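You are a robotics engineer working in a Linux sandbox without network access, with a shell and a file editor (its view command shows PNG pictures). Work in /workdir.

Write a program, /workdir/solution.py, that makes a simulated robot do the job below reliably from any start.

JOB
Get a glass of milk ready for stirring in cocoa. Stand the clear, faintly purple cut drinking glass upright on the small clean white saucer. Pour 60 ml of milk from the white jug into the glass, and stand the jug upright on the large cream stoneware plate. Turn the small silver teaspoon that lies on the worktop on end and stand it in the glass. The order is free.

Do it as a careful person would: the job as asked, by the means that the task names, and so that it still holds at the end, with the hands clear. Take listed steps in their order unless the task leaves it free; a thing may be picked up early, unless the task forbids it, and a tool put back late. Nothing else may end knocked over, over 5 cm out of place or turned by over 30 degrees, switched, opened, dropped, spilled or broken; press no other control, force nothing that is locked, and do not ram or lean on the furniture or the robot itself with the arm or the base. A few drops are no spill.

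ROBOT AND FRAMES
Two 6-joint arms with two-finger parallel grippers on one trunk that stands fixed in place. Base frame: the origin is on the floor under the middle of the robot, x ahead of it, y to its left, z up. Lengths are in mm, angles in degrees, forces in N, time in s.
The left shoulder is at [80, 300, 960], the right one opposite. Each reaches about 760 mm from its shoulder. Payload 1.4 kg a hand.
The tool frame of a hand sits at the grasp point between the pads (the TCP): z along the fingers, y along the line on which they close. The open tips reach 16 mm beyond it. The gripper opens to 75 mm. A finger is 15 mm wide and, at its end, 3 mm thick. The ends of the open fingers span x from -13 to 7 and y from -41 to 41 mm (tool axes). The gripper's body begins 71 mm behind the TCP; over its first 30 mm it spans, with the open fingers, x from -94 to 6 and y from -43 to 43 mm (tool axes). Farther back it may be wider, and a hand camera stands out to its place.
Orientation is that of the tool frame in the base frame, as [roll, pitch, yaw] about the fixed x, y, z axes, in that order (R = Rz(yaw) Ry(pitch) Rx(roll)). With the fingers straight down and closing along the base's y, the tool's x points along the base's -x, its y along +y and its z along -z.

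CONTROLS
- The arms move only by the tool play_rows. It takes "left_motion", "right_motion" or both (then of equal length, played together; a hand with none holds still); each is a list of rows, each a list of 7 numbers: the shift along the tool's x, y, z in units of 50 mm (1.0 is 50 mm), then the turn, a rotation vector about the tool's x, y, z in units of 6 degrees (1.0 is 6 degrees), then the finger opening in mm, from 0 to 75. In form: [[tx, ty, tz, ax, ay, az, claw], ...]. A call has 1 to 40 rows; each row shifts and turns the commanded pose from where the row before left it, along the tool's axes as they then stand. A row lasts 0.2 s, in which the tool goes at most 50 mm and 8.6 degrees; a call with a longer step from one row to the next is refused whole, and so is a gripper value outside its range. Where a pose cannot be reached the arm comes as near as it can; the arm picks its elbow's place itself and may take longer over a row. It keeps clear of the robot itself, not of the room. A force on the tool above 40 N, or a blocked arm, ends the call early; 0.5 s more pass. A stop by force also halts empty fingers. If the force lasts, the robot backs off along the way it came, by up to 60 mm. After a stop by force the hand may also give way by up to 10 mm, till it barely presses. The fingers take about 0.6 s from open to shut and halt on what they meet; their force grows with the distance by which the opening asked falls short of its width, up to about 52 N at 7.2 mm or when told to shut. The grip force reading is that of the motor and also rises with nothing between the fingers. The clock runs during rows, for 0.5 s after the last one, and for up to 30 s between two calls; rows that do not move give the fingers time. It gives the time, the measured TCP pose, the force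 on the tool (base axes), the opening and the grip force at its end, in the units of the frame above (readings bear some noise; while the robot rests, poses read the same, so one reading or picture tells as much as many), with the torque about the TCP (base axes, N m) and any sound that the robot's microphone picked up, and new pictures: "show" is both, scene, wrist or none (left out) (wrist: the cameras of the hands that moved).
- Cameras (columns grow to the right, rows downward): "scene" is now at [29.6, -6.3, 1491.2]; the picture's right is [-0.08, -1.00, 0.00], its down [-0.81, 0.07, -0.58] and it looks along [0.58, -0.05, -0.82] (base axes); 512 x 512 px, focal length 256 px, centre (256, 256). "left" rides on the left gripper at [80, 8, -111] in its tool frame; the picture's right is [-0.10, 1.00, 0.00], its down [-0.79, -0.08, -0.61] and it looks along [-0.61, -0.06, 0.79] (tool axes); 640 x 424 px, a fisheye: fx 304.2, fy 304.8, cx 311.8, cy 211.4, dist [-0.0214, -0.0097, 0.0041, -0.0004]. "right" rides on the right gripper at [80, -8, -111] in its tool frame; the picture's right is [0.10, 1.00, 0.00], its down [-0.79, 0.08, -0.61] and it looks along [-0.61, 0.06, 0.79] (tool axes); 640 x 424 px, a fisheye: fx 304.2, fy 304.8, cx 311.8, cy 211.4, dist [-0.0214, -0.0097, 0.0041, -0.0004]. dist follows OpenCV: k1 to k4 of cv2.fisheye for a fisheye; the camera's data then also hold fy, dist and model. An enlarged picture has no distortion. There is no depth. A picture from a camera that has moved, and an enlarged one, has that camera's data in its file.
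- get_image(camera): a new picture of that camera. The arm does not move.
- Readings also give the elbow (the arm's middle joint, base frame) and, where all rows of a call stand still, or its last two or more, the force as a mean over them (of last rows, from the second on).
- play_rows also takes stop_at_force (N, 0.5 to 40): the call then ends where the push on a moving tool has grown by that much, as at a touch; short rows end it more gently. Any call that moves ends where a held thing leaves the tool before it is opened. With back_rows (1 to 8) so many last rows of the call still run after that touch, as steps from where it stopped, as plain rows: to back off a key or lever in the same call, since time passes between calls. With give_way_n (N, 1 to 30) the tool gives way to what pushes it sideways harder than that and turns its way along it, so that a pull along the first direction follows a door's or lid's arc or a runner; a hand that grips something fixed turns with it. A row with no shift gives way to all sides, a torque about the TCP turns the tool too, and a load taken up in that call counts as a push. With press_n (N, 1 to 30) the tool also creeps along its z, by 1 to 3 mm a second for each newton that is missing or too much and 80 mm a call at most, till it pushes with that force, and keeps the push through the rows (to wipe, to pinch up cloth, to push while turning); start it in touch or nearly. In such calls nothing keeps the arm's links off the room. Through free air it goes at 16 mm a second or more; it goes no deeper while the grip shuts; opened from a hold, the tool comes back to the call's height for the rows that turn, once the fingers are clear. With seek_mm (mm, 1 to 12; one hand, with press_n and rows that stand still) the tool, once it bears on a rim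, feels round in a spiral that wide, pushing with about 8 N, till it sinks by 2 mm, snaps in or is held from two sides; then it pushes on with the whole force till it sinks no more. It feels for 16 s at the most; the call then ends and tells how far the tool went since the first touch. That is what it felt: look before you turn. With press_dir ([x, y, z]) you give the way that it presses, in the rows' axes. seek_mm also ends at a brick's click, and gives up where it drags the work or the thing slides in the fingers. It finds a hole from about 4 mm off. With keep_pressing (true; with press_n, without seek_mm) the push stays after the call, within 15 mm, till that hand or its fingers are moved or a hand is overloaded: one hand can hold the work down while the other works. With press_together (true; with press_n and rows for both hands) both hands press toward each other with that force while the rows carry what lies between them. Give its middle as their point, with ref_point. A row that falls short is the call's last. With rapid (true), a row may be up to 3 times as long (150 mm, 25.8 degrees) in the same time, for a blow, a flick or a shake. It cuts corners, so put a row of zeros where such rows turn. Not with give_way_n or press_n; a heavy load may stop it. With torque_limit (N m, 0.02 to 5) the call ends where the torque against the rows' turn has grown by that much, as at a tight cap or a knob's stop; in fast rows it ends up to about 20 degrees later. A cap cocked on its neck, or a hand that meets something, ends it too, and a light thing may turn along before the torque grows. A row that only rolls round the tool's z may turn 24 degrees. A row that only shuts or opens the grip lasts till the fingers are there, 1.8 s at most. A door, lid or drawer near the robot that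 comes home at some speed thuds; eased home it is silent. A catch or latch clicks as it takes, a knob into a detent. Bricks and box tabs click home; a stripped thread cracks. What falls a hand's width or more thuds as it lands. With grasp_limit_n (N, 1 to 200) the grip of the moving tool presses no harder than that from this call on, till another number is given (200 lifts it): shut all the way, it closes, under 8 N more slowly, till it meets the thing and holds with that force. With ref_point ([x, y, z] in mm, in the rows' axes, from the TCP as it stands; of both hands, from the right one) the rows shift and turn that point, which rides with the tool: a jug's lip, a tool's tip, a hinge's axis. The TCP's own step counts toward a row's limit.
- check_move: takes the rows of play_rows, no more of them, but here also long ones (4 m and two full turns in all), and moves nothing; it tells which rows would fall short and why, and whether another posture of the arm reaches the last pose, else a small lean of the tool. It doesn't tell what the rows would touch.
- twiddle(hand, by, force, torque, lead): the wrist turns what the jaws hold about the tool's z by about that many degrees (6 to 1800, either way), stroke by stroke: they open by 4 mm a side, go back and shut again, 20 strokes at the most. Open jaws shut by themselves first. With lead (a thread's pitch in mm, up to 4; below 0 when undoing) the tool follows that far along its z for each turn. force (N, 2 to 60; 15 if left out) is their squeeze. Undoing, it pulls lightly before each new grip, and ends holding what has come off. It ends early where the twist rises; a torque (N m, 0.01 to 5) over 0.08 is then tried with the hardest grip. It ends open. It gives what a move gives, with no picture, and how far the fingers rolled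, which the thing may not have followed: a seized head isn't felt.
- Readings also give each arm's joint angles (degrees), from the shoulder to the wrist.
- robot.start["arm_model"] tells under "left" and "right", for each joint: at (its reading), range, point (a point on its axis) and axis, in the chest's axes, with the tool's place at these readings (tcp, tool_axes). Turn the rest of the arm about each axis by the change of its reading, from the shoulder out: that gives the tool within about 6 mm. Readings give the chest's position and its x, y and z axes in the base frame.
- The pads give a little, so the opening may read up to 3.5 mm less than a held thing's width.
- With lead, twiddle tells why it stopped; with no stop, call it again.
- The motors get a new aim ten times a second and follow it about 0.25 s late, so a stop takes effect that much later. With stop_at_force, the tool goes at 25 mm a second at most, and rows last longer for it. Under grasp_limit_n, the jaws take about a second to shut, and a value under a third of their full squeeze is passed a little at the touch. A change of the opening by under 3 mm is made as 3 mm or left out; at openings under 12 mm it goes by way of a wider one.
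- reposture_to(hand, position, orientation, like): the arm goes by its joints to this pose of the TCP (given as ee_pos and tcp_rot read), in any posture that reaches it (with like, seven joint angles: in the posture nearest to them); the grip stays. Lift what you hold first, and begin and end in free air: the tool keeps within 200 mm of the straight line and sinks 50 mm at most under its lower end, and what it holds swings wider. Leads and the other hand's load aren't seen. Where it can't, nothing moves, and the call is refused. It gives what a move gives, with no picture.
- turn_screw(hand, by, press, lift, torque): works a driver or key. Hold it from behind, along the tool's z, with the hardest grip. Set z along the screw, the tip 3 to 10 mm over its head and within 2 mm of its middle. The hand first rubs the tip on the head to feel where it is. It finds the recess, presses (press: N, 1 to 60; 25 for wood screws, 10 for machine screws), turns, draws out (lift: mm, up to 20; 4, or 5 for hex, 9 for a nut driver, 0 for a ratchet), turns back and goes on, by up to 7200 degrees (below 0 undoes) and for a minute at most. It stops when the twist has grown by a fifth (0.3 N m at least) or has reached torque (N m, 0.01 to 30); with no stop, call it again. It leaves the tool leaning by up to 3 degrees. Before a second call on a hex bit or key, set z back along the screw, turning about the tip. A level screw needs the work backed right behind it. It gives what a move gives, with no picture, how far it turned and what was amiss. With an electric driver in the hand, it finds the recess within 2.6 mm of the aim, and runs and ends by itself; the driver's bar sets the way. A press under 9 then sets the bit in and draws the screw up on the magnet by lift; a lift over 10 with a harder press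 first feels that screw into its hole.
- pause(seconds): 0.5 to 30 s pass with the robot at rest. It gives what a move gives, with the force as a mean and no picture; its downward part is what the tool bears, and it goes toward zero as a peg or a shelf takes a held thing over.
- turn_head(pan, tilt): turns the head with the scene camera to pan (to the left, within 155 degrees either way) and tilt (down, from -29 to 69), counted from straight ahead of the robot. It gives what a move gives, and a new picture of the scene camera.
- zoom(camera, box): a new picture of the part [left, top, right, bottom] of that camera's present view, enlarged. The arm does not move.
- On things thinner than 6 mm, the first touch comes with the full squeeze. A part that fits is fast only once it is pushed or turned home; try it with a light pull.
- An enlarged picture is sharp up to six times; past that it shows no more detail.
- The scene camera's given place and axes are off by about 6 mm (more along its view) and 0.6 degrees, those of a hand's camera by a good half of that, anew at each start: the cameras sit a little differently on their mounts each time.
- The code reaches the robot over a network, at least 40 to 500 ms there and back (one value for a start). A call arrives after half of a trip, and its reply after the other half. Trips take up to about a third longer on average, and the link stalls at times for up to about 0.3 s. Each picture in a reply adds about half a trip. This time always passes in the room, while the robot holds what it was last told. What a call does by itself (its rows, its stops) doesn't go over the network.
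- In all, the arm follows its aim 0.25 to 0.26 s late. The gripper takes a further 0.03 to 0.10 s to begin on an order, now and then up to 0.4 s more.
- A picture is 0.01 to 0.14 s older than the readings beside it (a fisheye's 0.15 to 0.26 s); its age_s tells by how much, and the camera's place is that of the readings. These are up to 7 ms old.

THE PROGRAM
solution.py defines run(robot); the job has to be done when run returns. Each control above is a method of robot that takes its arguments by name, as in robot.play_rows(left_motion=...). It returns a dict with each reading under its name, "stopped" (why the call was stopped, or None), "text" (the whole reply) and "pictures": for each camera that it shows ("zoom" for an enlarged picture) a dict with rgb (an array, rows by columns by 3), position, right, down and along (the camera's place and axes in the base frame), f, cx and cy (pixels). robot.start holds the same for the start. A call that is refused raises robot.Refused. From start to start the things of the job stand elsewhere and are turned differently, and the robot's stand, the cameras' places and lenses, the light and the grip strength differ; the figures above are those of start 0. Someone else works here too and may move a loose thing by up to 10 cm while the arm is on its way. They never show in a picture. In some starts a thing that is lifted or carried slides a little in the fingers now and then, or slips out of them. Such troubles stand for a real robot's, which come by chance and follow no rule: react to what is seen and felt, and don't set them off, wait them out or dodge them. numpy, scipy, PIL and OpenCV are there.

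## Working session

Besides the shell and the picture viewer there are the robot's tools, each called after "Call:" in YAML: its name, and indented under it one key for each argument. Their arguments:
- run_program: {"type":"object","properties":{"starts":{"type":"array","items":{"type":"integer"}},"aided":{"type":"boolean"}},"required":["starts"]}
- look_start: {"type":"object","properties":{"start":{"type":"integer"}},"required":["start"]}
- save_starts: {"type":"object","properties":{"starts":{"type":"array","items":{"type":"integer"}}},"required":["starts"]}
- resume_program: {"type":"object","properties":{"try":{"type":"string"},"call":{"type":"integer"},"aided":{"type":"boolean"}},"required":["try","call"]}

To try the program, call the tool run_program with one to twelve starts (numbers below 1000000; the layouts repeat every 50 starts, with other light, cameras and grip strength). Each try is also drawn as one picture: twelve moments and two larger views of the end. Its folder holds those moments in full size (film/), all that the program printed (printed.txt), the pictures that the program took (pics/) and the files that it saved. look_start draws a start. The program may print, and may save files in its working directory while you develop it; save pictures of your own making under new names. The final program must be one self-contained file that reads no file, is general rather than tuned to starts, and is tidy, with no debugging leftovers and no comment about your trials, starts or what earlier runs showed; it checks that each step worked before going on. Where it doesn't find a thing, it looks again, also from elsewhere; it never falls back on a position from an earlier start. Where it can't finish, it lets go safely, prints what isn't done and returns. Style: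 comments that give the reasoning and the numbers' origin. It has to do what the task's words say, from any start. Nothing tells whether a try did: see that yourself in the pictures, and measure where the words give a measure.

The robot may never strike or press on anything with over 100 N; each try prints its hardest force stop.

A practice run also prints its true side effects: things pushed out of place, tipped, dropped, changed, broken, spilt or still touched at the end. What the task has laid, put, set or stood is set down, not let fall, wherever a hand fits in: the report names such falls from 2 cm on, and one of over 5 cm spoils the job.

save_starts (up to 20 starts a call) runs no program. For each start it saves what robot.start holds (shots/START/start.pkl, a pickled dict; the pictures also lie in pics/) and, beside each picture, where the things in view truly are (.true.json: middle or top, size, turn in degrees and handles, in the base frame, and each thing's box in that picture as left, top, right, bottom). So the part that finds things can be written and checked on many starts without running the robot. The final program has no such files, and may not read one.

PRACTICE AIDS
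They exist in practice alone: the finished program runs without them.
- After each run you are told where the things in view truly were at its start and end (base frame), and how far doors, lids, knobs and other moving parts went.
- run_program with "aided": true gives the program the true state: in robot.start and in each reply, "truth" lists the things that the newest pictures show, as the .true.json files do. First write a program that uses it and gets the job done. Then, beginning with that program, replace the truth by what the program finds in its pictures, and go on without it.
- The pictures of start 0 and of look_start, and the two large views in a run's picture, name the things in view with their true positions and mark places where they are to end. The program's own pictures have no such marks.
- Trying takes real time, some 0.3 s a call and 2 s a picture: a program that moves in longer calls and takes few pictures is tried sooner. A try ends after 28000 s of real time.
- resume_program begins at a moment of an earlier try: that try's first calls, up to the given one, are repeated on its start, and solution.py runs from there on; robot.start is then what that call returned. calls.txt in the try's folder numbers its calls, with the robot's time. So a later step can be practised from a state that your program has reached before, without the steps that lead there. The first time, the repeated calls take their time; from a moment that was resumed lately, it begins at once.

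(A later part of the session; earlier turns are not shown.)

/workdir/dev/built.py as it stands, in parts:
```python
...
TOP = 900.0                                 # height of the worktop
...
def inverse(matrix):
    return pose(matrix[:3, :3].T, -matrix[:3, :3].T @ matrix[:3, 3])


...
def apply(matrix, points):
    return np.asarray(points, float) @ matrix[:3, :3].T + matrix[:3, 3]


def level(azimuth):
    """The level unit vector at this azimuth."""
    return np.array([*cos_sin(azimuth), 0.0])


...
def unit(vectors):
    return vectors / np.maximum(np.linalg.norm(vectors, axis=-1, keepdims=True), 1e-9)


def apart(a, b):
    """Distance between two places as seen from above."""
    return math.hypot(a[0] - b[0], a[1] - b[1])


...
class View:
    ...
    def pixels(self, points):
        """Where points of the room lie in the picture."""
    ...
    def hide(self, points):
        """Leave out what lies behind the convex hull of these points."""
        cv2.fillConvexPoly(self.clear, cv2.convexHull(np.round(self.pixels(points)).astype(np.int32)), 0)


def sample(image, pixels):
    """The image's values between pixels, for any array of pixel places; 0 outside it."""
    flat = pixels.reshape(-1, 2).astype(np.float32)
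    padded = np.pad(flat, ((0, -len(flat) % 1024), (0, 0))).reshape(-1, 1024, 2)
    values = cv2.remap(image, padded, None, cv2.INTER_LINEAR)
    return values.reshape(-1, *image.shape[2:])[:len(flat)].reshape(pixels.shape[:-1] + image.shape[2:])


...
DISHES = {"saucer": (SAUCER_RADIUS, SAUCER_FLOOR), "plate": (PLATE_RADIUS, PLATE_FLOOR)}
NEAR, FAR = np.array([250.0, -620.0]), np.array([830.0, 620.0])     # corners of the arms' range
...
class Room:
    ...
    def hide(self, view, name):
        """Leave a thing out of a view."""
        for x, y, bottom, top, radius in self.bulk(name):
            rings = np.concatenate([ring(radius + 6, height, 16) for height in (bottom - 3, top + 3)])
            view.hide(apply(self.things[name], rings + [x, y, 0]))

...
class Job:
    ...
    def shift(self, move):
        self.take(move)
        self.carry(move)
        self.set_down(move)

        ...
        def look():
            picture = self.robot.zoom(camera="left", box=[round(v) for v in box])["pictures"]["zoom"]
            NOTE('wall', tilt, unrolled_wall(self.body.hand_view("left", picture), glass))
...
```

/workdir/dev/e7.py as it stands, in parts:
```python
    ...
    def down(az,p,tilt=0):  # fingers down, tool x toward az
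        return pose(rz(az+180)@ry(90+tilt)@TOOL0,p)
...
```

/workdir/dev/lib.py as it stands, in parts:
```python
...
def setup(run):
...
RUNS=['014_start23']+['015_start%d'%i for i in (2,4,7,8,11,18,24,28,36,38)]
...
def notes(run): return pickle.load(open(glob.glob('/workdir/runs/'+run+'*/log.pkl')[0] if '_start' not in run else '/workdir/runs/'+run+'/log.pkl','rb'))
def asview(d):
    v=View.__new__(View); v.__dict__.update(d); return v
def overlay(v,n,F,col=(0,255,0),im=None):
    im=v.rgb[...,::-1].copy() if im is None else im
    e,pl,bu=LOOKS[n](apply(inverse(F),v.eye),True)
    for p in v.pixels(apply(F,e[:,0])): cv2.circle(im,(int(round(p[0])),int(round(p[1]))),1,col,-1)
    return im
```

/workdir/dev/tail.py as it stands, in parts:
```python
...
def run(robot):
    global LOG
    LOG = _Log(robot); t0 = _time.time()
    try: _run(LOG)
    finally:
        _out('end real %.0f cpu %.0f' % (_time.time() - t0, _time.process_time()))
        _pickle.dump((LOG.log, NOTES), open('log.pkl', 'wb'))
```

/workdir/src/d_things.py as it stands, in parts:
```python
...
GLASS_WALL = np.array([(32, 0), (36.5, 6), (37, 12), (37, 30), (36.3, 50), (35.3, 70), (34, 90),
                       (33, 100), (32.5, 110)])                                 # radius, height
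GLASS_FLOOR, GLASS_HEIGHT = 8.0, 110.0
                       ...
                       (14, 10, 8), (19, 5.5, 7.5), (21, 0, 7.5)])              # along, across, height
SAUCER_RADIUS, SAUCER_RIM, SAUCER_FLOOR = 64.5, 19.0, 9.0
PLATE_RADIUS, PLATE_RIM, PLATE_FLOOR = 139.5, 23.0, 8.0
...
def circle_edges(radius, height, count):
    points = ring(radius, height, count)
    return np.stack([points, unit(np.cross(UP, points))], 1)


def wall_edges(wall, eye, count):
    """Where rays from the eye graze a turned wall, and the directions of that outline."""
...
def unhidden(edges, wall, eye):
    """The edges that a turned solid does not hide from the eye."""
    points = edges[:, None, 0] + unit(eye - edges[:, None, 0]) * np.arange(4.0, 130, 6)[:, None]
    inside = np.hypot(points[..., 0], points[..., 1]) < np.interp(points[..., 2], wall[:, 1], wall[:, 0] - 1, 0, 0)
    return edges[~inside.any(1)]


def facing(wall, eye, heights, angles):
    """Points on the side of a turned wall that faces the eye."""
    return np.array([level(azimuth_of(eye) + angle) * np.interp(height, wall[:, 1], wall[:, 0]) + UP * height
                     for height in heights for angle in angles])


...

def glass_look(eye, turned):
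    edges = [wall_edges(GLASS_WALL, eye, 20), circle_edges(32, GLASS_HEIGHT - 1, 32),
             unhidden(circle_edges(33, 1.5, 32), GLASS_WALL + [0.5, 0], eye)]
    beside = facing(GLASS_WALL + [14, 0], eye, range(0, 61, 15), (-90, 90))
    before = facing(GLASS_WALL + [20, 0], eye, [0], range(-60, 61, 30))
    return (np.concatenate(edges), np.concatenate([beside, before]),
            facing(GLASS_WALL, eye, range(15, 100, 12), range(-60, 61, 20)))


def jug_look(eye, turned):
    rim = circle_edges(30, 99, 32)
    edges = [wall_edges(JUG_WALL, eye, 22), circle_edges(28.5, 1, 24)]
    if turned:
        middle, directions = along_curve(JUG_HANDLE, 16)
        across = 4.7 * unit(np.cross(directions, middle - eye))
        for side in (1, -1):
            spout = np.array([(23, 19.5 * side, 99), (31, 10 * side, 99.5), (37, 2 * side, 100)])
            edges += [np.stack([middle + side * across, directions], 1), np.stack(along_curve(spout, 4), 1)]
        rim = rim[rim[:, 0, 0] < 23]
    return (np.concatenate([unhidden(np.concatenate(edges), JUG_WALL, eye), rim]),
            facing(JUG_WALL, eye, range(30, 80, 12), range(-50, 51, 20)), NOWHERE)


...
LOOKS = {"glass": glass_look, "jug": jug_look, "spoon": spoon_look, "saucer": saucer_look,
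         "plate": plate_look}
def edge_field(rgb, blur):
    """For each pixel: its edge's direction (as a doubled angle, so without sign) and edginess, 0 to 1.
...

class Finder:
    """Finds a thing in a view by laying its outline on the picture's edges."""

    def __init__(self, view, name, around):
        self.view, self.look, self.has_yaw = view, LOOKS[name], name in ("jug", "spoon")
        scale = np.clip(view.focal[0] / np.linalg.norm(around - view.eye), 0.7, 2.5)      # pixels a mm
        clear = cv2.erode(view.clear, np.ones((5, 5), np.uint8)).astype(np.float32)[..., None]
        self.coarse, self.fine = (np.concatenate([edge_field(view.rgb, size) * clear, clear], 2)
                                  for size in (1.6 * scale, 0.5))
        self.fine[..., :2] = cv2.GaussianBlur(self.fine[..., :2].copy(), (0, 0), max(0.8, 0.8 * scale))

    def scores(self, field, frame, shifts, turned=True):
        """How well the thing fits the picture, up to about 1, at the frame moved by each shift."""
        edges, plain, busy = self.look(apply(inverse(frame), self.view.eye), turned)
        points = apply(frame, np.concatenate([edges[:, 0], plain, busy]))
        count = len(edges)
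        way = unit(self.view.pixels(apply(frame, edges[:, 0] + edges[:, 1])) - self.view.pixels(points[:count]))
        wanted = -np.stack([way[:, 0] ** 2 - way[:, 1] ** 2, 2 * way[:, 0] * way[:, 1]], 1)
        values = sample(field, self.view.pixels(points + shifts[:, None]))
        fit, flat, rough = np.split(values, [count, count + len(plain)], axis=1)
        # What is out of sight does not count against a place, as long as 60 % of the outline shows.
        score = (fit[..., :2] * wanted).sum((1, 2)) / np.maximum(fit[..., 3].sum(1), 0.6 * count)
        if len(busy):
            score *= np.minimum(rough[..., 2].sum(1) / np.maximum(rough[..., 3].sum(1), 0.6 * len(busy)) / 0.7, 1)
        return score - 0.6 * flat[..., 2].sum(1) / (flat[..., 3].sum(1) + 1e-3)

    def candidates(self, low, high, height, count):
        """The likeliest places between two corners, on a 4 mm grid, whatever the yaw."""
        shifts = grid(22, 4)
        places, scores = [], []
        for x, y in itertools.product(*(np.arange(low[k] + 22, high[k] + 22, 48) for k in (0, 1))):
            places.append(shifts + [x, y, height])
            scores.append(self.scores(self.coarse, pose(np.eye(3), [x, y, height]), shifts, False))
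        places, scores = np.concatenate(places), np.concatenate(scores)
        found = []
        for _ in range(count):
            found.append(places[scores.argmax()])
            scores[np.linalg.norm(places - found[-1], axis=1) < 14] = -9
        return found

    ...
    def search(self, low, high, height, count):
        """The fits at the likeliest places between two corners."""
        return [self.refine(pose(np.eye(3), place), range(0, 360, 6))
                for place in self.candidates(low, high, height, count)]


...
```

Call:
run_program:
  starts: [23,0,2,6,10,28]
  aided: true

```text
start 23: the program ran to its end; ended at 319 s after 164 calls; force stops 0; side effects: none; picture: runs/018_start23/film.png
truly, at the start (base frame, mm): drinking glass middle [562.0, 268.0, 955.0], turned 18.0 degrees; saucer middle [615.0, 44.0, 910.0], turned -73.0 degrees; milk jug middle [570.0, -108.0, 950.0], turned -90.0 degrees; large stoneware plate middle [530.0, -330.0, 912.0], turned -90.0 degrees; teaspoon middle [440.0, 331.0, 907.0], turned 50.0 degrees; purple glass top [562.0, 268.0, 908.0], turned 18.0 degrees; dish brush middle [480.0, 650.0, 920.0], turned -90.0 degrees; notepad middle [697.0, -220.0, 904.0], turned -90.0 degrees; left crockery cupboard door middle [427.0, 393.0, 506.0], turned to 0.0 degrees (shut 0.0, open 108.0); mug middle [705.0, 232.0, 947.0], turned -115.0 degrees; mug middle [725.0, -390.0, 947.0], turned -120.0 degrees; side plate middle [742.0, 410.0, 910.0], turned -90.0 degrees
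truly, at the end (base frame, mm): drinking glass middle [615.0, 42.0, 961.0], turned 19.0 degrees; saucer middle [615.0, 44.0, 910.0], turned -73.0 degrees; milk jug middle [526.0, -341.0, 958.0], turned -96.0 degrees; large stoneware plate middle [530.0, -330.0, 912.0], turned -90.0 degrees; teaspoon middle [440.0, 331.0, 907.0], turned 50.0 degrees; purple glass top [615.0, 42.0, 914.0], turned 19.0 degrees; dish brush middle [480.0, 650.0, 920.0], turned -90.0 degrees; sink plug middle [680.0, 695.0, 914.0], turned -90.0 degrees; kitchen scale tare button middle [669.0, -650.0, 919.0], slid to -0.0 (shut 0.0, open 2.0)
truly, parts that move: left crockery cupboard door turns from 0 (shut) to 108 (open) degrees: 0 at the start, 0 to 0 on the way, 0 at the end; kitchen scale tare button slides from 0 (shut) to 2 (open) mm: -0 at the start, -0 to -0 on the way, -0 at the end; kettle switch turns from 0 (shut) to 14 (open) degrees: 0 at the start, 0 to 0 on the way, 0 at the end; kettle lid turns from 0 (shut) to 82 (open) degrees: -0 at the start, -0 to -0 on the way, -0 at the end; wall cupboard light button slides from 0 (shut) to 2 (open) mm: -0 at the start, -0 to -0 on the way, -0 at the end; right crockery cupboard door turns from 0 (shut) to 108 (open) degrees: 0 at the start, 0 to 0 on the way, 0 at the end
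Trouble: no next step is within reach
Trouble: no next step is within reach
Trouble: no next step is within reach
Not done: the spoon is not in the glass

start 0: the program ran to its end; ended at 245 s after 96 calls; force stops 0; side effects: none; picture: runs/018_start0/film.png
truly, at the start (base frame, mm): drinking glass middle [520.0, 276.0, 955.0], turned -47.0 degrees; saucer middle [521.0, -19.0, 910.0], turned -94.0 degrees; milk jug middle [633.0, -170.0, 950.0], turned -135.0 degrees; large stoneware plate middle [530.0, -430.0, 912.0], turned -90.0 degrees; teaspoon middle [441.0, 121.0, 907.0], turned 19.0 degrees; purple glass top [520.0, 276.0, 908.0], turned -47.0 degrees; dish brush middle [480.0, 550.0, 920.0], turned -90.0 degrees; notepad middle [697.0, -320.0, 904.0], turned -90.0 degrees; left crockery cupboard door middle [427.0, 293.0, 506.0], turned to 0.0 degrees (shut 0.0, open 108.0); side plate middle [742.0, 310.0, 910.0], turned -90.0 degrees; mug middle [705.0, 132.0, 947.0], turned -115.0 degrees; right crockery cupboard door middle [427.0, -115.0, 506.0], turned to 0.0 degrees (shut 0.0, open 108.0)
truly, at the end (base frame, mm): drinking glass middle [442.0, -179.0, 955.0], turned -131.0 degrees; saucer middle [521.0, -19.0, 910.0], turned -94.0 degrees; milk jug middle [519.0, -441.0, 958.0], turned -141.0 degrees; large stoneware plate middle [530.0, -430.0, 912.0], turned -90.0 degrees; teaspoon middle [441.0, 121.0, 907.0], turned 19.0 degrees; purple glass top [442.0, -179.0, 908.0], turned -131.0 degrees; dish brush middle [480.0, 550.0, 920.0], turned -90.0 degrees; sink plug middle [680.0, 595.0, 914.0], turned -90.0 degrees; mug middle [725.0, -490.0, 947.0], turned -120.0 degrees
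truly, parts that move: left crockery cupboard door turns from 0 (shut) to 108 (open) degrees: 0 at the start, 0 to 0 on the way, 0 at the end; right crockery cupboard door turns from 0 (shut) to 108 (open) degrees: 0 at the start, 0 to 0 on the way, 0 at the end; kettle switch turns from 0 (shut) to 14 (open) degrees: 0 at the start, 0 to 0 on the way, 0 at the end; kettle lid turns from 0 (shut) to 82 (open) degrees: -0 at the start, -0 to -0 on the way, -0 at the end; wall cupboard light button slides from 0 (shut) to 2 (open) mm: -0 at the start, -0 to -0 on the way, -0 at the end; kitchen scale tare button slides from 0 (shut) to 2 (open) mm: -0 at the start, -0 to -0 on the way, -0 at the end
Trouble: the glass is not where it was seen
Trouble: the glass is not where it was seen
Trouble: the glass is not where it was seen
Not done: the glass is not on the saucer; the glass holds 0 ml of milk; the spoon is not in the glass

start 2: the program ran to its end; ended at 89 s after 34 calls; force stops 0; side effects: none; picture: runs/018_start2/film.png
truly, at the start (base frame, mm): drinking glass middle [630.0, 335.0, 955.0], turned 12.0 degrees; saucer middle [568.0, 77.0, 910.0], turned 163.0 degrees; milk jug middle [732.0, -56.0, 950.0], turned 178.0 degrees; large stoneware plate middle [630.0, -330.0, 912.0], turned -90.0 degrees; teaspoon middle [544.0, 310.0, 907.0], turned 83.0 degrees; purple glass top [630.0, 335.0, 908.0], turned 12.0 degrees; dish brush middle [580.0, 650.0, 920.0], turned -90.0 degrees; notepad middle [797.0, -220.0, 904.0], turned -90.0 degrees; left crockery cupboard door middle [527.0, 393.0, 506.0], turned to 0.0 degrees (shut 0.0, open 108.0); mug middle [805.0, 232.0, 947.0], turned -115.0 degrees; mug middle [825.0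, -390.0, 947.0], turned -120.0 degrees
truly, at the end (base frame, mm): drinking glass middle [630.0, 335.0, 955.0], turned 12.0 degrees; saucer middle [568.0, 77.0, 910.0], turned 163.0 degrees; milk jug middle [732.0, -56.0, 950.0], turned 178.0 degrees; large stoneware plate middle [630.0, -330.0, 912.0], turned -90.0 degrees; teaspoon middle [544.0, 310.0, 907.0], turned 83.0 degrees; purple glass top [630.0, 335.0, 908.0], turned 12.0 degrees; dish brush middle [580.0, 650.0, 920.0], turned -90.0 degrees
truly, parts that move: left crockery cupboard door turns from 0 (shut) to 108 (open) degrees: 0 at the start, 0 to 0 on the way, 0 at the end
Trouble: no next step is within reach
Trouble: no next step is within reach
Trouble: no next step is within reach
Not done: the glass is not on the saucer; the glass holds 0 ml of milk; the jug is not on the plate; the spoon is not in the glass

start 6: the program ran to its end; ended at 493 s after 267 calls; force stops 0; side effects: none; picture: runs/018_start6/film.png
truly, at the start (base frame, mm): drinking glass middle [516.0, 376.0, 955.0], turned -10.0 degrees; saucer middle [630.0, 105.0, 910.0], turned -170.0 degrees; milk jug middle [470.0, 30.0, 950.0], turned 109.0 degrees; large stoneware plate middle [530.0, -280.0, 912.0], turned -90.0 degrees; teaspoon middle [457.0, 234.0, 907.0], turned 0.0 degrees; purple glass top [516.0, 376.0, 908.0], turned -10.0 degrees; dish brush middle [480.0, 700.0, 920.0], turned -90.0 degrees; notepad middle [697.0, -170.0, 904.0], turned -90.0 degrees; mug middle [725.0, -340.0, 947.0], turned -120.0 degrees; left crockery cupboard door middle [427.0, 443.0, 506.0], turned to 0.0 degrees (shut 0.0, open 108.0)
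truly, at the end (base frame, mm): drinking glass middle [627.0, 104.0, 961.0], turned -10.0 degrees; saucer middle [628.0, 105.0, 910.0], turned -170.0 degrees; milk jug middle [525.0, -292.0, 958.0], turned -118.0 degrees; large stoneware plate middle [530.0, -280.0, 912.0], turned -90.0 degrees; teaspoon middle [638.0, 93.0, 981.0], turned 151.0 degrees; purple glass top [627.0, 104.0, 914.0], turned -10.0 degrees; dish brush middle [480.0, 700.0, 920.0], turned -90.0 degrees; kitchen scale tare button middle [669.0, -600.0, 919.0], slid to -0.0 (shut 0.0, open 2.0)
truly, parts that move: left crockery cupboard door turns from 0 (shut) to 108 (open) degrees: 0 at the start, 0 to 0 on the way, 0 at the end; kitchen scale tare button slides from 0 (shut) to 2 (open) mm: -0 at the start, -0 to -0 on the way, -0 at the end; kettle switch turns from 0 (shut) to 14 (open) degrees: 0 at the start, 0 to 0 on the way, 0 at the end; kettle lid turns from 0 (shut) to 82 (open) degrees: -0 at the start, -0 to -0 on the way, -0 at the end; wall cupboard light button slides from 0 (shut) to 2 (open) mm: -0 at the start, -0 to -0 on the way, -0 at the end; right crockery cupboard door turns from 0 (shut) to 108 (open) degrees: 0 at the start, 0 to 0 on the way, 0 at the end
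Trouble: the jug is not where it was seen
Trouble: the spoon is not in the fingers
Trouble: the glass is not to be seen
Not done: the glass is not on the saucer

start 10: the program ran to its end; ended at 220 s after 92 calls; force stops 0; side effects: none; picture: runs/018_start10/film.png
truly, at the start (base frame, mm): drinking glass middle [518.0, 299.0, 955.0], turned -88.0 degrees; saucer middle [653.0, 8.0, 910.0], turned 67.0 degrees; milk jug middle [545.0, -158.0, 950.0], turned 176.0 degrees; large stoneware plate middle [580.0, -380.0, 912.0], turned -90.0 degrees; teaspoon middle [471.0, 23.0, 907.0], turned -73.0 degrees; purple glass top [518.0, 299.0, 908.0], turned -88.0 degrees; dish brush middle [530.0, 600.0, 920.0], turned -90.0 degrees; left crockery cupboard door middle [477.0, 343.0, 506.0], turned to 0.0 degrees (shut 0.0, open 108.0); notepad middle [747.0, -270.0, 904.0], turned -90.0 degrees
truly, at the end (base frame, mm): drinking glass middle [497.0, -155.0, 955.0], turned -111.0 degrees; saucer middle [653.0, 8.0, 910.0], turned 67.0 degrees; milk jug middle [568.0, -388.0, 958.0], turned -131.0 degrees; large stoneware plate middle [580.0, -380.0, 912.0], turned -90.0 degrees; teaspoon middle [471.0, 23.0, 907.0], turned -73.0 degrees; purple glass top [497.0, -155.0, 908.0], turned -111.0 degrees; dish brush middle [530.0, 600.0, 920.0], turned -90.0 degrees
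truly, parts that move: left crockery cupboard door turns from 0 (shut) to 108 (open) degrees: 0 at the start, 0 to 0 on the way, 0 at the end; kettle switch turns from 0 (shut) to 14 (open) degrees: 0 at the start, 0 to 0 on the way, 0 at the end; kitchen scale tare button slides from 0 (shut) to 2 (open) mm: -0 at the start, -0 to -0 on the way, -0 at the end; kettle lid turns from 0 (shut) to 82 (open) degrees: -0 at the start, -0 to -0 on the way, -0 at the end
Trouble: the glass is not where it was seen
Trouble: the glass is not where it was seen
Trouble: the glass is not where it was seen
Not done: the glass is not on the saucer; the glass holds 0 ml of milk; the spoon is not in the glass

start 28: the program ran to its end; ended at 420 s after 205 calls; force stops 0; side effects: none; picture: runs/018_start28/film.png
truly, at the start (base frame, mm): drinking glass middle [350.0, 293.0, 955.0], turned -74.0 degrees; saucer middle [469.0, 54.0, 910.0], turned 89.0 degrees; milk jug middle [462.0, -80.0, 950.0], turned 162.0 degrees; large stoneware plate middle [430.0, -330.0, 912.0], turned -90.0 degrees; teaspoon middle [322.0, 89.0, 907.0], turned 70.0 degrees; purple glass top [350.0, 293.0, 908.0], turned -74.0 degrees; mug middle [605.0, 232.0, 947.0], turned -115.0 degrees; dish brush middle [380.0, 650.0, 920.0], turned -90.0 degrees; side plate middle [642.0, 410.0, 910.0], turned -90.0 degrees; kitchen scale tare button middle [569.0, -650.0, 919.0], slid to -0.0 (shut 0.0, open 2.0); mug middle [625.0, -390.0, 947.0], turned -120.0 degrees
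truly, at the end (base frame, mm): drinking glass middle [467.0, 55.0, 961.0], turned -77.0 degrees; saucer middle [469.0, 54.0, 910.0], turned 89.0 degrees; milk jug middle [441.0, -335.0, 958.0], turned -106.0 degrees; large stoneware plate middle [430.0, -330.0, 912.0], turned -90.0 degrees; teaspoon middle [468.0, 53.0, 976.0], turned 104.0 degrees; purple glass top [467.0, 55.0, 914.0], turned -77.0 degrees; dish brush middle [380.0, 650.0, 920.0], turned -90.0 degrees; sink plug middle [580.0, 695.0, 914.0], turned -90.0 degrees; kitchen scale tare button middle [569.0, -650.0, 919.0], slid to -0.0 (shut 0.0, open 2.0); mug middle [625.0, -390.0, 947.0], turned -120.0 degrees; side plate middle [642.0, 410.0, 910.0], turned -90.0 degrees; kitchen scale middle [655.0, -595.0, 909.0], turned -90.0 degrees; block of cheese middle [670.0, -601.0, 933.0], turned -90.0 degrees; sponge middle [702.0, 613.0, 916.0]; notepad middle [597.0, -220.0, 904.0], turned -90.0 degrees
truly, parts that move: kitchen scale tare button slides from 0 (shut) to 2 (open) mm: -0 at the start, -0 to -0 on the way, -0 at the end; kettle switch turns from 0 (shut) to 14 (open) degrees: 0 at the start, 0 to 0 on the way, 0 at the end; kettle lid turns from 0 (shut) to 82 (open) degrees: -0 at the start, -0 to -0 on the way, -0 at the end; wall cupboard light button slides from 0 (shut) to 2 (open) mm: -0 at the start, -0 to -0 on the way, -0 at the end; right crockery cupboard door turns from 0 (shut) to 108 (open) degrees: 0 at the start, 0 to 0 on the way, 0 at the end
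Trouble: the jug is not where it was seen
Trouble: the jug is not where it was seen
Trouble: the jug is not where it was seen
Not done: the jug is not on the plate
```

```bash
cd /workdir; for s in 0 10; do echo S$s; grep "confirm glass" runs/018_start$s/notes.txt | tail -3| cut -c1-110; done; echo S6; grep -v "find \(plate\|saucer\)\|wall" runs/018_start6/notes.txt | cut -c1-105 | awk '$1<100||$1>170' | grep -v "find \(glass\|jug\).* 0\.[5-9]"; echo S28; grep -v "find \(plate\|saucer\)\|wall" runs/018_start28/notes.txt | cut -c1-105 | tail -22; tail -qn1 runs/018_*/notes.txt
```

```text
S0
74 t182 confirm glass 0.07 [ 448. -175.  900.] err [5.7 3.6 0. ]  moved [5.7 2.3] rival 0.14
84 t208 confirm glass 0.06 [ 449. -177.  900.] err [6.6 2.1 0. ]  moved [6.6 0.7] rival 0.12
94 t236 confirm glass 0.06 [ 450. -178.  900.] err [8.3 1.4 0. ]  moved [8.3 0. ] rival 0.12
S10
72 t164 confirm glass -0.00 [ 496. -151.  900.] err [-0.9  3.6  0. ]  moved [-1.2  4.9] rival 0.06
82 t189 confirm glass 0.03 [ 497. -153.  900.] err [-0.2  1.8  0. ]  moved [-1.4  3.4] rival 0.06
90 t212 confirm glass 0.03 [ 492. -147.  900.] err [-4.6  8.2  0. ]  moved [-4.9  9.5] rival 0.06
S6
26 t59 find spoon 0.41 [506. 235. 900.] err [-0.1  0.6  0. ] 1 
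26 t59 == put_on jug right 15.9 [ 527. -279.  908.]
28 t83 confirm jug 0.44 [476.  10. 900.] err [-0.2 -1.   0. ] 2 moved [-1.  -2.3] rival 0.24
30 t85 confirm jug 0.39 [476.  11. 900.] err [-0.4 -0.4  0. ] 4 moved [-0.3 -1. ] rival 0.23
34 t89 at grip jug right [-1.   0.6 -1.6] 0.5 w 75.1
39 t100 confirm plate 0.83 [ 527. -280.  900.] err [-3.   0.4  0. ]  moved [ 0.  -0.3] rival 0.00
41 t104 at set jug right [ 0.  -0.7 -2.9] 0.2 w 61.2
48 t112 find jug 0.49 [ 531. -285.  900.] err [ 7.4 -4.7 -8. ] 0 
48 t112 find spoon 0.41 [506. 234. 900.] err [-0.1  0.   0. ] 0 
48 t112 == put_on jug right 7.1 [ 477. -282.  908.]
50 t123 confirm jug 0.35 [ 522. -282.  908.] err [-1.1 -1.3  0. ] 0 moved [-2.  -0.3] rival 0.09
52 t125 confirm jug 0.29 [ 514. -284.  908.] err [-9.4 -3.3  0. ] 0 moved [-9.5 -2.6] rival 0.13
55 t129 at grip jug right [-0.9  0.1 -0.5] 0.1 w 75.1
61 t138 confirm plate 0.87 [ 527. -280.  900.] err [-3.1  0.3  0. ]  moved [ 0.  -0.4] rival 0.00
63 t140 at set jug right [ 1.1 -0.1  0.5] 0.3 w 61.5
70 t148 find jug 0.44 [ 486. -290.  900.] err [ 5.2 -5.9 -8. ] 1 
70 t148 find spoon 0.40 [506. 234. 900.] err [-0.4  0.   0. ] 0 
70 t148 == shift glass left 3.5 [488. -22. 900.]
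72 t159 confirm glass 0.51 [512. 375. 900.] err [-3.6 -1.   0. ]  moved [-4.7  0. ] rival 0.16
74 t161 confirm glass 0.43 [520. 375. 900.] err [ 3.9 -1.2  0. ]  moved [4.3 0. ] rival 0.25
78 t165 at grip glass left [-2.5  2.3  0.3] 0.3 w 75.1
84 t177 at set glass left [1.7 0.3 1.3] 0.7 w 67.3
91 t186 find jug 0.44 [ 487. -290.  900.] err [ 5.5 -6.2 -8. ] 1 
91 t186 find spoon 0.40 [506. 234. 900.] err [-0.2  0.   0. ] 0 
91 t186 == pour jug right 7.7 [ 532. -118.  938.]
96 t202 confirm glass 0.18 [490. -19. 900.] err [-1.4  3.   0. ]  moved [-2.3  4. ] rival 0.00
98 t205 confirm jug 0.22 [ 479. -286.  908.] err [-2. -2.  0.] -2 moved [-1.  -0.3] rival 0.16
173 t313 confirm plate 0.89 [ 527. -280.  900.] err [-3.1  0.4  0. ]  moved [ 0.  -0.3] rival 0.00
175 t316 at set jug right [ 1.3 -1.   1.7] 0.4 w 61.2
184 t330 find jug 0.47 [ 539. -280.  900.] err [ 4.9 -5.7 -8. ] 2 
184 t330 find spoon 0.40 [506. 234. 900.] err [-0.2  0.   0. ] 0 
184 t330 == shift spoon left 4.6 [436. 202. 900.]
186 t341 confirm spoon 0.38 [513. 237. 900.] err [6.8 2.6 0. ] 3 moved [7.  2.6] rival 0.28
190 t345 at grip spoon left [ 0.1 -0.9 -0.3] 0.4 w 32.0
191 t347 == recover
198 t353 find jug 0.47 [ 539. -280.  900.] err [ 4.9 -6.  -8. ] 2 
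198 t353 find spoon 0.49 [530. 138. 900.] err [ 2.  -0.5  1. ] -0 TILT 5 
198 t353 == shift spoon left 5.0 [436. 202. 900.]
200 t366 confirm spoon 0.45 [529. 138. 900.] err [ 0.7 -0.6  1. ] -2 TILT 5 moved [-1.3 -0.1] rival -0.03
204 t371 at grip spoon left [1.2 1.7 0.6] 0.3 w 32.0
211 t383 at set spoon left [ 2.6 -0.1  1. ] 0.8 w 5.1
218 t391 find jug 0.46 [ 539. -280.  900.] err [ 4.9 -5.7 -8. ] 2 
218 t391 find spoon 0.47 [438. 205. 900.] err [0.2 1.4 0. ] 2 
218 t391 == stand_spoon spoon left 0.4 [495. -27. 932.]
220 t403 confirm spoon 0.48 [436. 203. 900.] err [-1.9 -0.2  0. ] 0 moved [-2.1 -1.6] rival 0.16
223 t407 at grip spoon left [-0.5  0.1 -1.9] 0.4 w 32.0
230 t419 confirm glass 0.59 [489. -23. 900.] err [-1.6 -0.7  0. ]  moved [0. 0.] rival 0.24
240 t433 find jug 0.46 [ 539. -280.  900.] err [ 4.9 -5.7 -8. ] 2 
240 t433 == put_on glass left 2.9 [629. 104. 909.]
242 t445 confirm glass 0.18 [496. -21. 900.] err [5. 1. 0.]  moved [4.3 2. ] rival 0.03
244 t447 confirm glass 0.29 [497. -21. 900.] err [6.1 0.9 0. ]  moved [ 4.  -0.3] rival 0.09
246 t450 at grip glass left [ 0.  -0.4  0.2] 0.2 w 75.1
251 t457 confirm saucer 0.66 [628. 105. 900.] err [-1.6 -0.4  0. ]  moved [-0.3  0.3] rival 0.18
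253 t460 at set glass left [ 2.5  0.3 -3.5] 0.5 w 67.3
260 t468 find glass 0.30 [634. 104. 900.] err [ 7.3 -0.3 -6. ]  
260 t468 find jug 0.47 [ 539. -280.  900.] err [ 4.9 -6.  -8. ] 2 
260 t468 == look_around
261 t478 find glass 0.21 [669. 299. 900.] err [ 41.9 195.2  -6. ]  
261 t478 find glass 0.11 [ 289. -230.  900.] err [-338.2 -334.2   -6. ]  
262 t482 find glass 0.18 [676. 295. 900.] err [ 49.2 190.6  -6. ]  
262 t482 find glass 0.09 [ 410. -321.  900.] err [-217.2 -424.6   -6. ]  
263 t485 find glass 0.14 [676. 300. 900.] err [ 49.3 195.5  -6. ]  
263 t485 find glass 0.15 [ 687. -323.  900.] err [  60.  -427.4   -6. ]  
263 t485 == recover
267 t493 end real 1568 cpu 117
S28
165 t326 == put_on glass left 2.9 [468.  55. 909.]
167 t340 confirm glass 0.38 [366. -89. 900.] err [3.4 1.  0. ]  moved [2.7 0. ] rival 0.07
169 t342 confirm glass 0.34 [369. -88. 900.] err [5.8 2.1 0. ]  moved [4.3 1. ] rival 0.14
172 t346 at grip glass left [-1.4 -0.   1.8] 0.3 w 75.0
178 t354 confirm saucer 0.59 [467.  55. 900.] err [-2.  1.  0.]  moved [-0.7  0.3] rival 0.14
180 t358 at set glass left [-0.7  0.6  0.7] 0.3 w 66.0
187 t368 find glass 0.56 [474.  56. 900.] err [ 7.3  1.3 -6. ]  
187 t368 find jug 0.50 [609.  55. 900.] err [162.1 371.1  -8. ] 110 
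187 t368 == put_on jug right 17.0 [ 429. -327.  908.]
189 t379 confirm jug -0.29 [603.  44. 900.] err [156.6 359.8  -8. ] 96 moved [ -5.5 -11.3] rival 0.09
189 t379 == recover
194 t385 find glass 0.55 [474.  56. 900.] err [ 7.3  1.3 -6. ]  
194 t385 find jug 0.51 [609.  55. 900.] err [162.1 371.1  -8. ] 110 
194 t385 == put_on jug right 17.0 [ 429. -327.  908.]
196 t395 confirm jug -0.25 [601.  42. 900.] err [154.6 357.6  -8. ] 96 moved [ -7.5 -13.5] rival 0.09
196 t395 == recover
201 t401 find glass 0.56 [474.  56. 900.] err [ 7.   1.3 -6. ]  
201 t401 find jug 0.50 [609.  55. 900.] err [162.1 371.1  -8. ] 110 
201 t401 == put_on jug right 16.9 [ 429. -327.  908.]
203 t414 confirm jug -0.27 [603.  44. 900.] err [156.6 359.6  -8. ] 96 moved [ -5.5 -11.5] rival 0.09
203 t414 == recover
205 t420 end real 1304 cpu 93
96 t244 end real 649 cpu 67
92 t220 end real 576 cpu 68
34 t80 end real 277 cpu 49
164 t301 end real 1072 cpu 90
205 t420 end real 1304 cpu 93
267 t493 end real 1568 cpu 117
```

```bash
cd /workdir/dev; cat > t14.py <<'E'
from lib import *
ims=[]
for run,idx in(('018_start0',74),('018_start10',72),('018_start6',242)):
    L,N=notes(run)
    for i,kind,a,k in N:
        if kind=='confirm' and i==idx:
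            v=asview(k['view']);ims.append(overlay(v,a[0],a[2]))
top=np.hstack(ims);ims=[]
for run in('018_start28','018_start6'):
    L,N=notes(run);v=asview([k for i,kind,a,k in N if kind=='view'][-1]['view']);im=v.rgb[...,::-1].copy()
    for i,kind,a,k in N:
        if kind=='find' and i==(201 if run.endswith('28') else 260) and a[0] in('jug','glass'): im=overlay(v,a[0],a[2],im=im)
    ims.append(cv2.resize(im[:424,250:1050],(960,509)))
cv2.imwrite('../v/a.png',np.vstack([top,np.hstack(ims)]))
E
python t14.py
```

```text
(no output)
```

View /workdir/v/a.png

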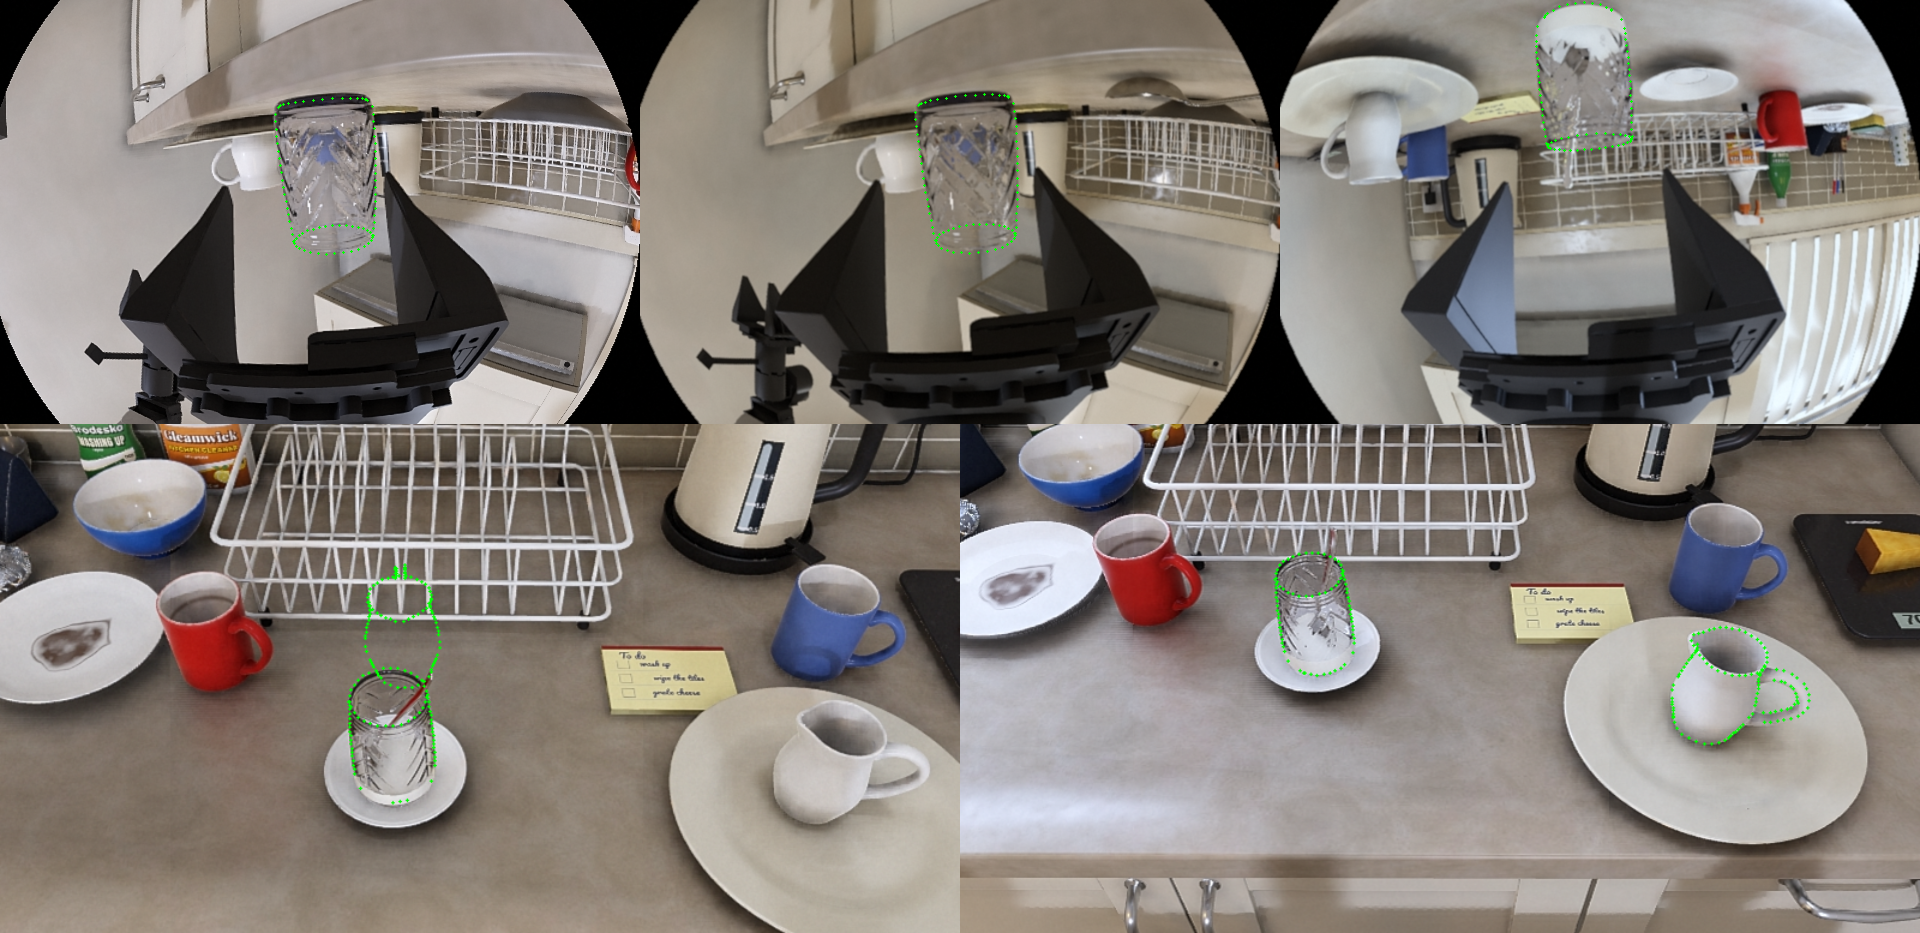

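```bash
cd /workdir; python - <<'E'
s=open('src/d_things.py').read()
s=s.replace("64.5, 19.0, 9.0","64.5, 19.0, 6.0")
a=s.index("def glass_look");b=s.index("def jug_look")
s=s[:a]+'''def glass_look(eye, turned):
    edges = [wall_edges(GLASS_WALL, eye, 20), circle_edges(32, GLASS_HEIGHT - 1, 32),
             unhidden(circle_edges(33, 1.5, 32), GLASS_WALL + [0.5, 0], eye)]
    beside = facing(GLASS_WALL + [12, 0], eye, range(0, 46, 15), (-90, 90))
    before = facing(GLASS_WALL + [11, 0], eye, [0], range(-60, 61, 30))
    plain = np.concatenate([beside, before])
    # A low eye sees what stands far behind, not the worktop. Milk hides the cut pattern low down.
    return (np.concatenate(edges), plain[plain[:, 2] < 0.3 * eye[2] - 15],
            facing(GLASS_WALL, eye, range(45, 106, 10), range(-60, 61, 20)))


'''+s[b:]
a=s.index("class Finder:");b=s.index("    def candidates(")
s=s[:a]+'''class Finder:
    """Finds a thing in a view by laying its outline on the picture's edges."""

    def __init__(self, view, name, around):
        self.view, self.look, self.has_yaw = view, LOOKS[name], name in ("jug", "spoon")
        scale = np.clip(view.focal[0] / np.linalg.norm(around - view.eye), 0.7, 2.5)      # pixels a mm
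        clear = cv2.erode(view.clear, np.ones((5, 5), np.uint8)).astype(np.float32)[..., None]
        self.coarse, self.fine = (np.concatenate([edge_field(view.rgb, size) * clear, clear], 2)
                                  for size in (1.6 * scale, 0.5))
        self.fine[..., :2] = cv2.GaussianBlur(self.fine[..., :2].copy(), (0, 0), max(0.8, 0.8 * scale))

    def scores(self, field, frame, shifts, turned=True):
        """How well the thing fits the picture, up to about 1, at the frame moved by each shift."""
        edges, plain, busy = self.look(apply(inverse(frame), self.view.eye), turned)
        points = apply(frame, np.concatenate([edges[:, 0], plain, busy]))
        count = len(edges)
        way = self.view.pixels(apply(frame, edges[:, 0] + edges[:, 1])) - self.view.pixels(points[:count])
        length, way = np.linalg.norm(way, axis=1), unit(way)        # an edge counts as long as it shows
        wanted = -length[:, None] * np.stack([way[:, 0] ** 2 - way[:, 1] ** 2, 2 * way[:, 0] * way[:, 1]], 1)
        values = sample(field, self.view.pixels(points + shifts[:, None]))
        fit, flat, rough = np.split(values, [count, count + len(plain)], axis=1)
        # What is out of sight does not count against a place, as long as 60 % of the outline shows.
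        score = (fit[..., :2] * wanted).sum((1, 2)) / np.maximum(fit[..., 3] @ length, 0.6 * length.sum() + 1e-9)
        if len(busy):
            score *= np.minimum(rough[..., 2].sum(1) / np.maximum(rough[..., 3].sum(1), 0.6 * len(busy)) / 0.7, 1)
        return score - 0.6 * flat[..., 2].sum(1) / (flat[..., 3].sum(1) + 1e-3)

'''+s[b:]
open('src/d_things.py','w').write(s)
E
cd dev; cat > t15.py <<'E'
# global search: true / best false score, and colour of the jug's plain points
from lib import *
def views():
    for run in RUNS:
        L,b,v,G=setup(run); v.clear[v.rgb.sum(2)==0]=0
        yield run[4:],v,{n:(c+(49*level(y) if n=='spoon' else 0),y,0) for n,(c,y) in G.items()}
    for run in sorted(glob.glob('/workdir/runs/018_*')):
        run=run.split('/')[-1];L,N=notes(run);V=[(i,k) for i,kind,a,k in N if kind=='view']
        for i,k in ([V[1],V[-1]] if len(V)<7 else [V[1],V[-4],V[-1]]): yield run[4:]+':%d'%i,asview(k['view']),k['truth']
if __name__=='__main__':
  for j,(tag,v,T) in enumerate(views()):
    if j%2!=int(sys.argv[1]): continue
    R=Room();o='%-12s'%tag;col=cv2.GaussianBlur(np.log(v.rgb.astype(np.float32)+25),(0,0),2);med=np.median(col[v.clear>0],axis=0)
    for n in('glass','jug','plate','saucer','spoon'):
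        F=Finder(v,n,np.array([550,0,900]));e=T['plate'][0][0]-150
        fits=F.search(*((NEAR,FAR) if n!='spoon' else ([e-20,-400],[e+330,620])),TOP,14 if n=='spoon' else 6)
        good=[f for f in fits if apart(f[1][:3,3],T[n][0])<16 and (n!='spoon' or T[n][2]<30)];bad=[f for f in fits if apart(f[1][:3,3],T[n][0])>40]
        g=max(good,key=lambda f:f[0]) if good else (0,None);b=max(bad,key=lambda f:f[0]) if bad else (0,None)
        if n not in DISHES: o+=' %s %.2f/%.2f'%(n,g[0],b[0])
        else: o+=' %.2f/%.2f'%(g[0],b[0])
        if n=='jug':
            for f in(g,b):
                if f[1] is None: continue
                P=apply(f[1],jug_look(apply(inverse(f[1]),v.eye),0)[1]);c=sample(col,v.pixels(P)).mean(0)-med
                o+=' (%.2f %.2f)'%(c.mean(),c[2]-c[0])
        if g[1] is not None: R.things[n]=g[1];R.hide(v,n)
    print(o,flush=True)
E
python -c "import lib"; export OMP_NUM_THREADS=1; (python t15.py 0 >/tmp/a.txt 2>&1 &); python t15.py 1 >/tmp/b.txt 2>&1; sleep 8; cat /tmp/a.txt /tmp/b.txt | sort
```

```text
start0:26    glass 0.61/0.15 jug 0.59/0.31 (0.40 0.16) (-0.30 0.78) 0.91/0.17 0.97/0.27 spoon 0.30/0.33
start0:89    glass 0.67/0.14 jug 0.56/0.32 (0.42 0.15) (-0.39 0.74) 0.92/0.00 0.96/0.27 spoon 0.29/0.33
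start10:26   glass 0.73/0.15 jug 0.56/0.31 (0.32 0.14) (-0.31 0.79) 0.87/0.00 0.95/0.26 spoon 0.44/0.34
start10:87   glass 0.59/0.14 jug 0.56/0.35 (0.39 0.16) (-0.24 -0.01) 0.86/0.00 0.95/0.26 spoon 0.42/0.33
start11      glass 0.53/0.10 jug 0.53/0.35 (0.30 0.13) (-0.41 -0.22) 0.88/0.00 0.94/0.23 spoon 0.48/0.24
start18      glass 0.66/0.21 jug 0.64/0.30 (0.40 0.19) (-0.44 0.71) 0.88/0.13 0.94/0.29 spoon 0.51/0.29
start2       glass 0.67/0.22 jug 0.64/0.34 (0.33 0.18) (-0.32 0.79) 0.90/0.00 0.95/0.22 spoon 0.39/0.44
start23      glass 0.62/0.14 jug 0.60/0.35 (0.44 0.17) (-0.28 0.80) 0.89/0.00 0.96/0.27 spoon 0.36/0.22
start23:139  glass 0.50/0.21 jug 0.56/0.33 (0.35 0.11) (-0.39 0.75) 0.91/0.00 0.95/0.23 spoon 0.30/0.43
start23:164  glass 0.47/0.16 jug 0.55/0.38 (0.34 0.11) (-0.17 0.07) 0.91/0.00 0.85/0.24 spoon 0.31/0.43
start23:26   glass 0.61/0.21 jug 0.59/0.35 (0.43 0.17) (-0.31 0.79) 0.91/0.14 0.95/0.25 spoon 0.29/0.29
start24      glass 0.70/0.13 jug 0.58/0.31 (0.24 0.11) (-0.27 0.79) 0.90/0.16 0.94/0.27 spoon 0.45/0.43
start28      glass 0.58/0.28 jug 0.64/0.33 (0.40 0.15) (-0.23 0.75) 0.87/0.21 0.96/0.26 spoon 0.63/0.19
start28:165  glass 0.51/0.25 jug 0.47/0.29 (0.34 0.12) (-0.34 0.74) 0.86/0.18 0.95/0.31 spoon 0.00/0.24
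start28:201  glass 0.64/0.25 jug 0.48/0.25 (0.35 0.12) (0.32 0.15) 0.86/0.16 0.94/0.29 spoon 0.00/0.26
start28:26   glass 0.63/0.24 jug 0.64/0.30 (0.36 0.15) (-0.27 0.76) 0.86/0.21 0.95/0.29 spoon 0.59/0.21
start2:26    glass 0.68/0.23 jug 0.61/0.32 (0.34 0.19) (-0.31 0.81) 0.89/0.00 0.94/0.24 spoon 0.37/0.41
start2:34    glass 0.69/0.23 jug 0.61/0.31 (0.33 0.19) (-0.31 0.81) 0.89/0.00 0.94/0.24 spoon 0.38/0.33
start36      glass 0.64/0.15 jug 0.56/0.38 (0.38 0.15) (-0.25 0.76) 0.92/0.16 0.95/0.25 spoon 0.51/0.24
start38      glass 0.66/0.13 jug 0.64/0.34 (0.39 0.17) (-0.43 0.69) 0.93/0.00 0.95/0.23 spoon 0.49/0.25
start4       glass 0.65/0.22 jug 0.63/0.33 (0.36 0.18) (-0.49 0.69) 0.90/0.16 0.96/0.24 spoon 0.51/0.29
start6:198   glass 0.52/0.15 jug 0.46/0.33 (0.26 0.11) (-0.55 0.67) 0.91/0.18 0.94/0.24 spoon 0.50/0.36
start6:26    glass 0.68/0.16 jug 0.60/0.34 (0.30 0.15) (-0.53 0.67) 0.91/0.13 0.94/0.24 spoon 0.41/0.39
start6:260   glass 0.45/0.16 jug 0.46/0.34 (0.26 0.11) (-0.55 0.67) 0.91/0.19 0.90/0.24 spoon 0.00/0.38
start7       glass 0.61/0.22 jug 0.57/0.28 (0.40 0.18) (-0.33 0.80) 0.88/0.18 0.92/0.28 spoon 0.42/0.37
start8       glass 0.70/0.19 jug 0.65/0.26 (0.37 0.17) (-0.33 0.77) 0.87/0.00 0.93/0.15 spoon 0.43/0.30
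```

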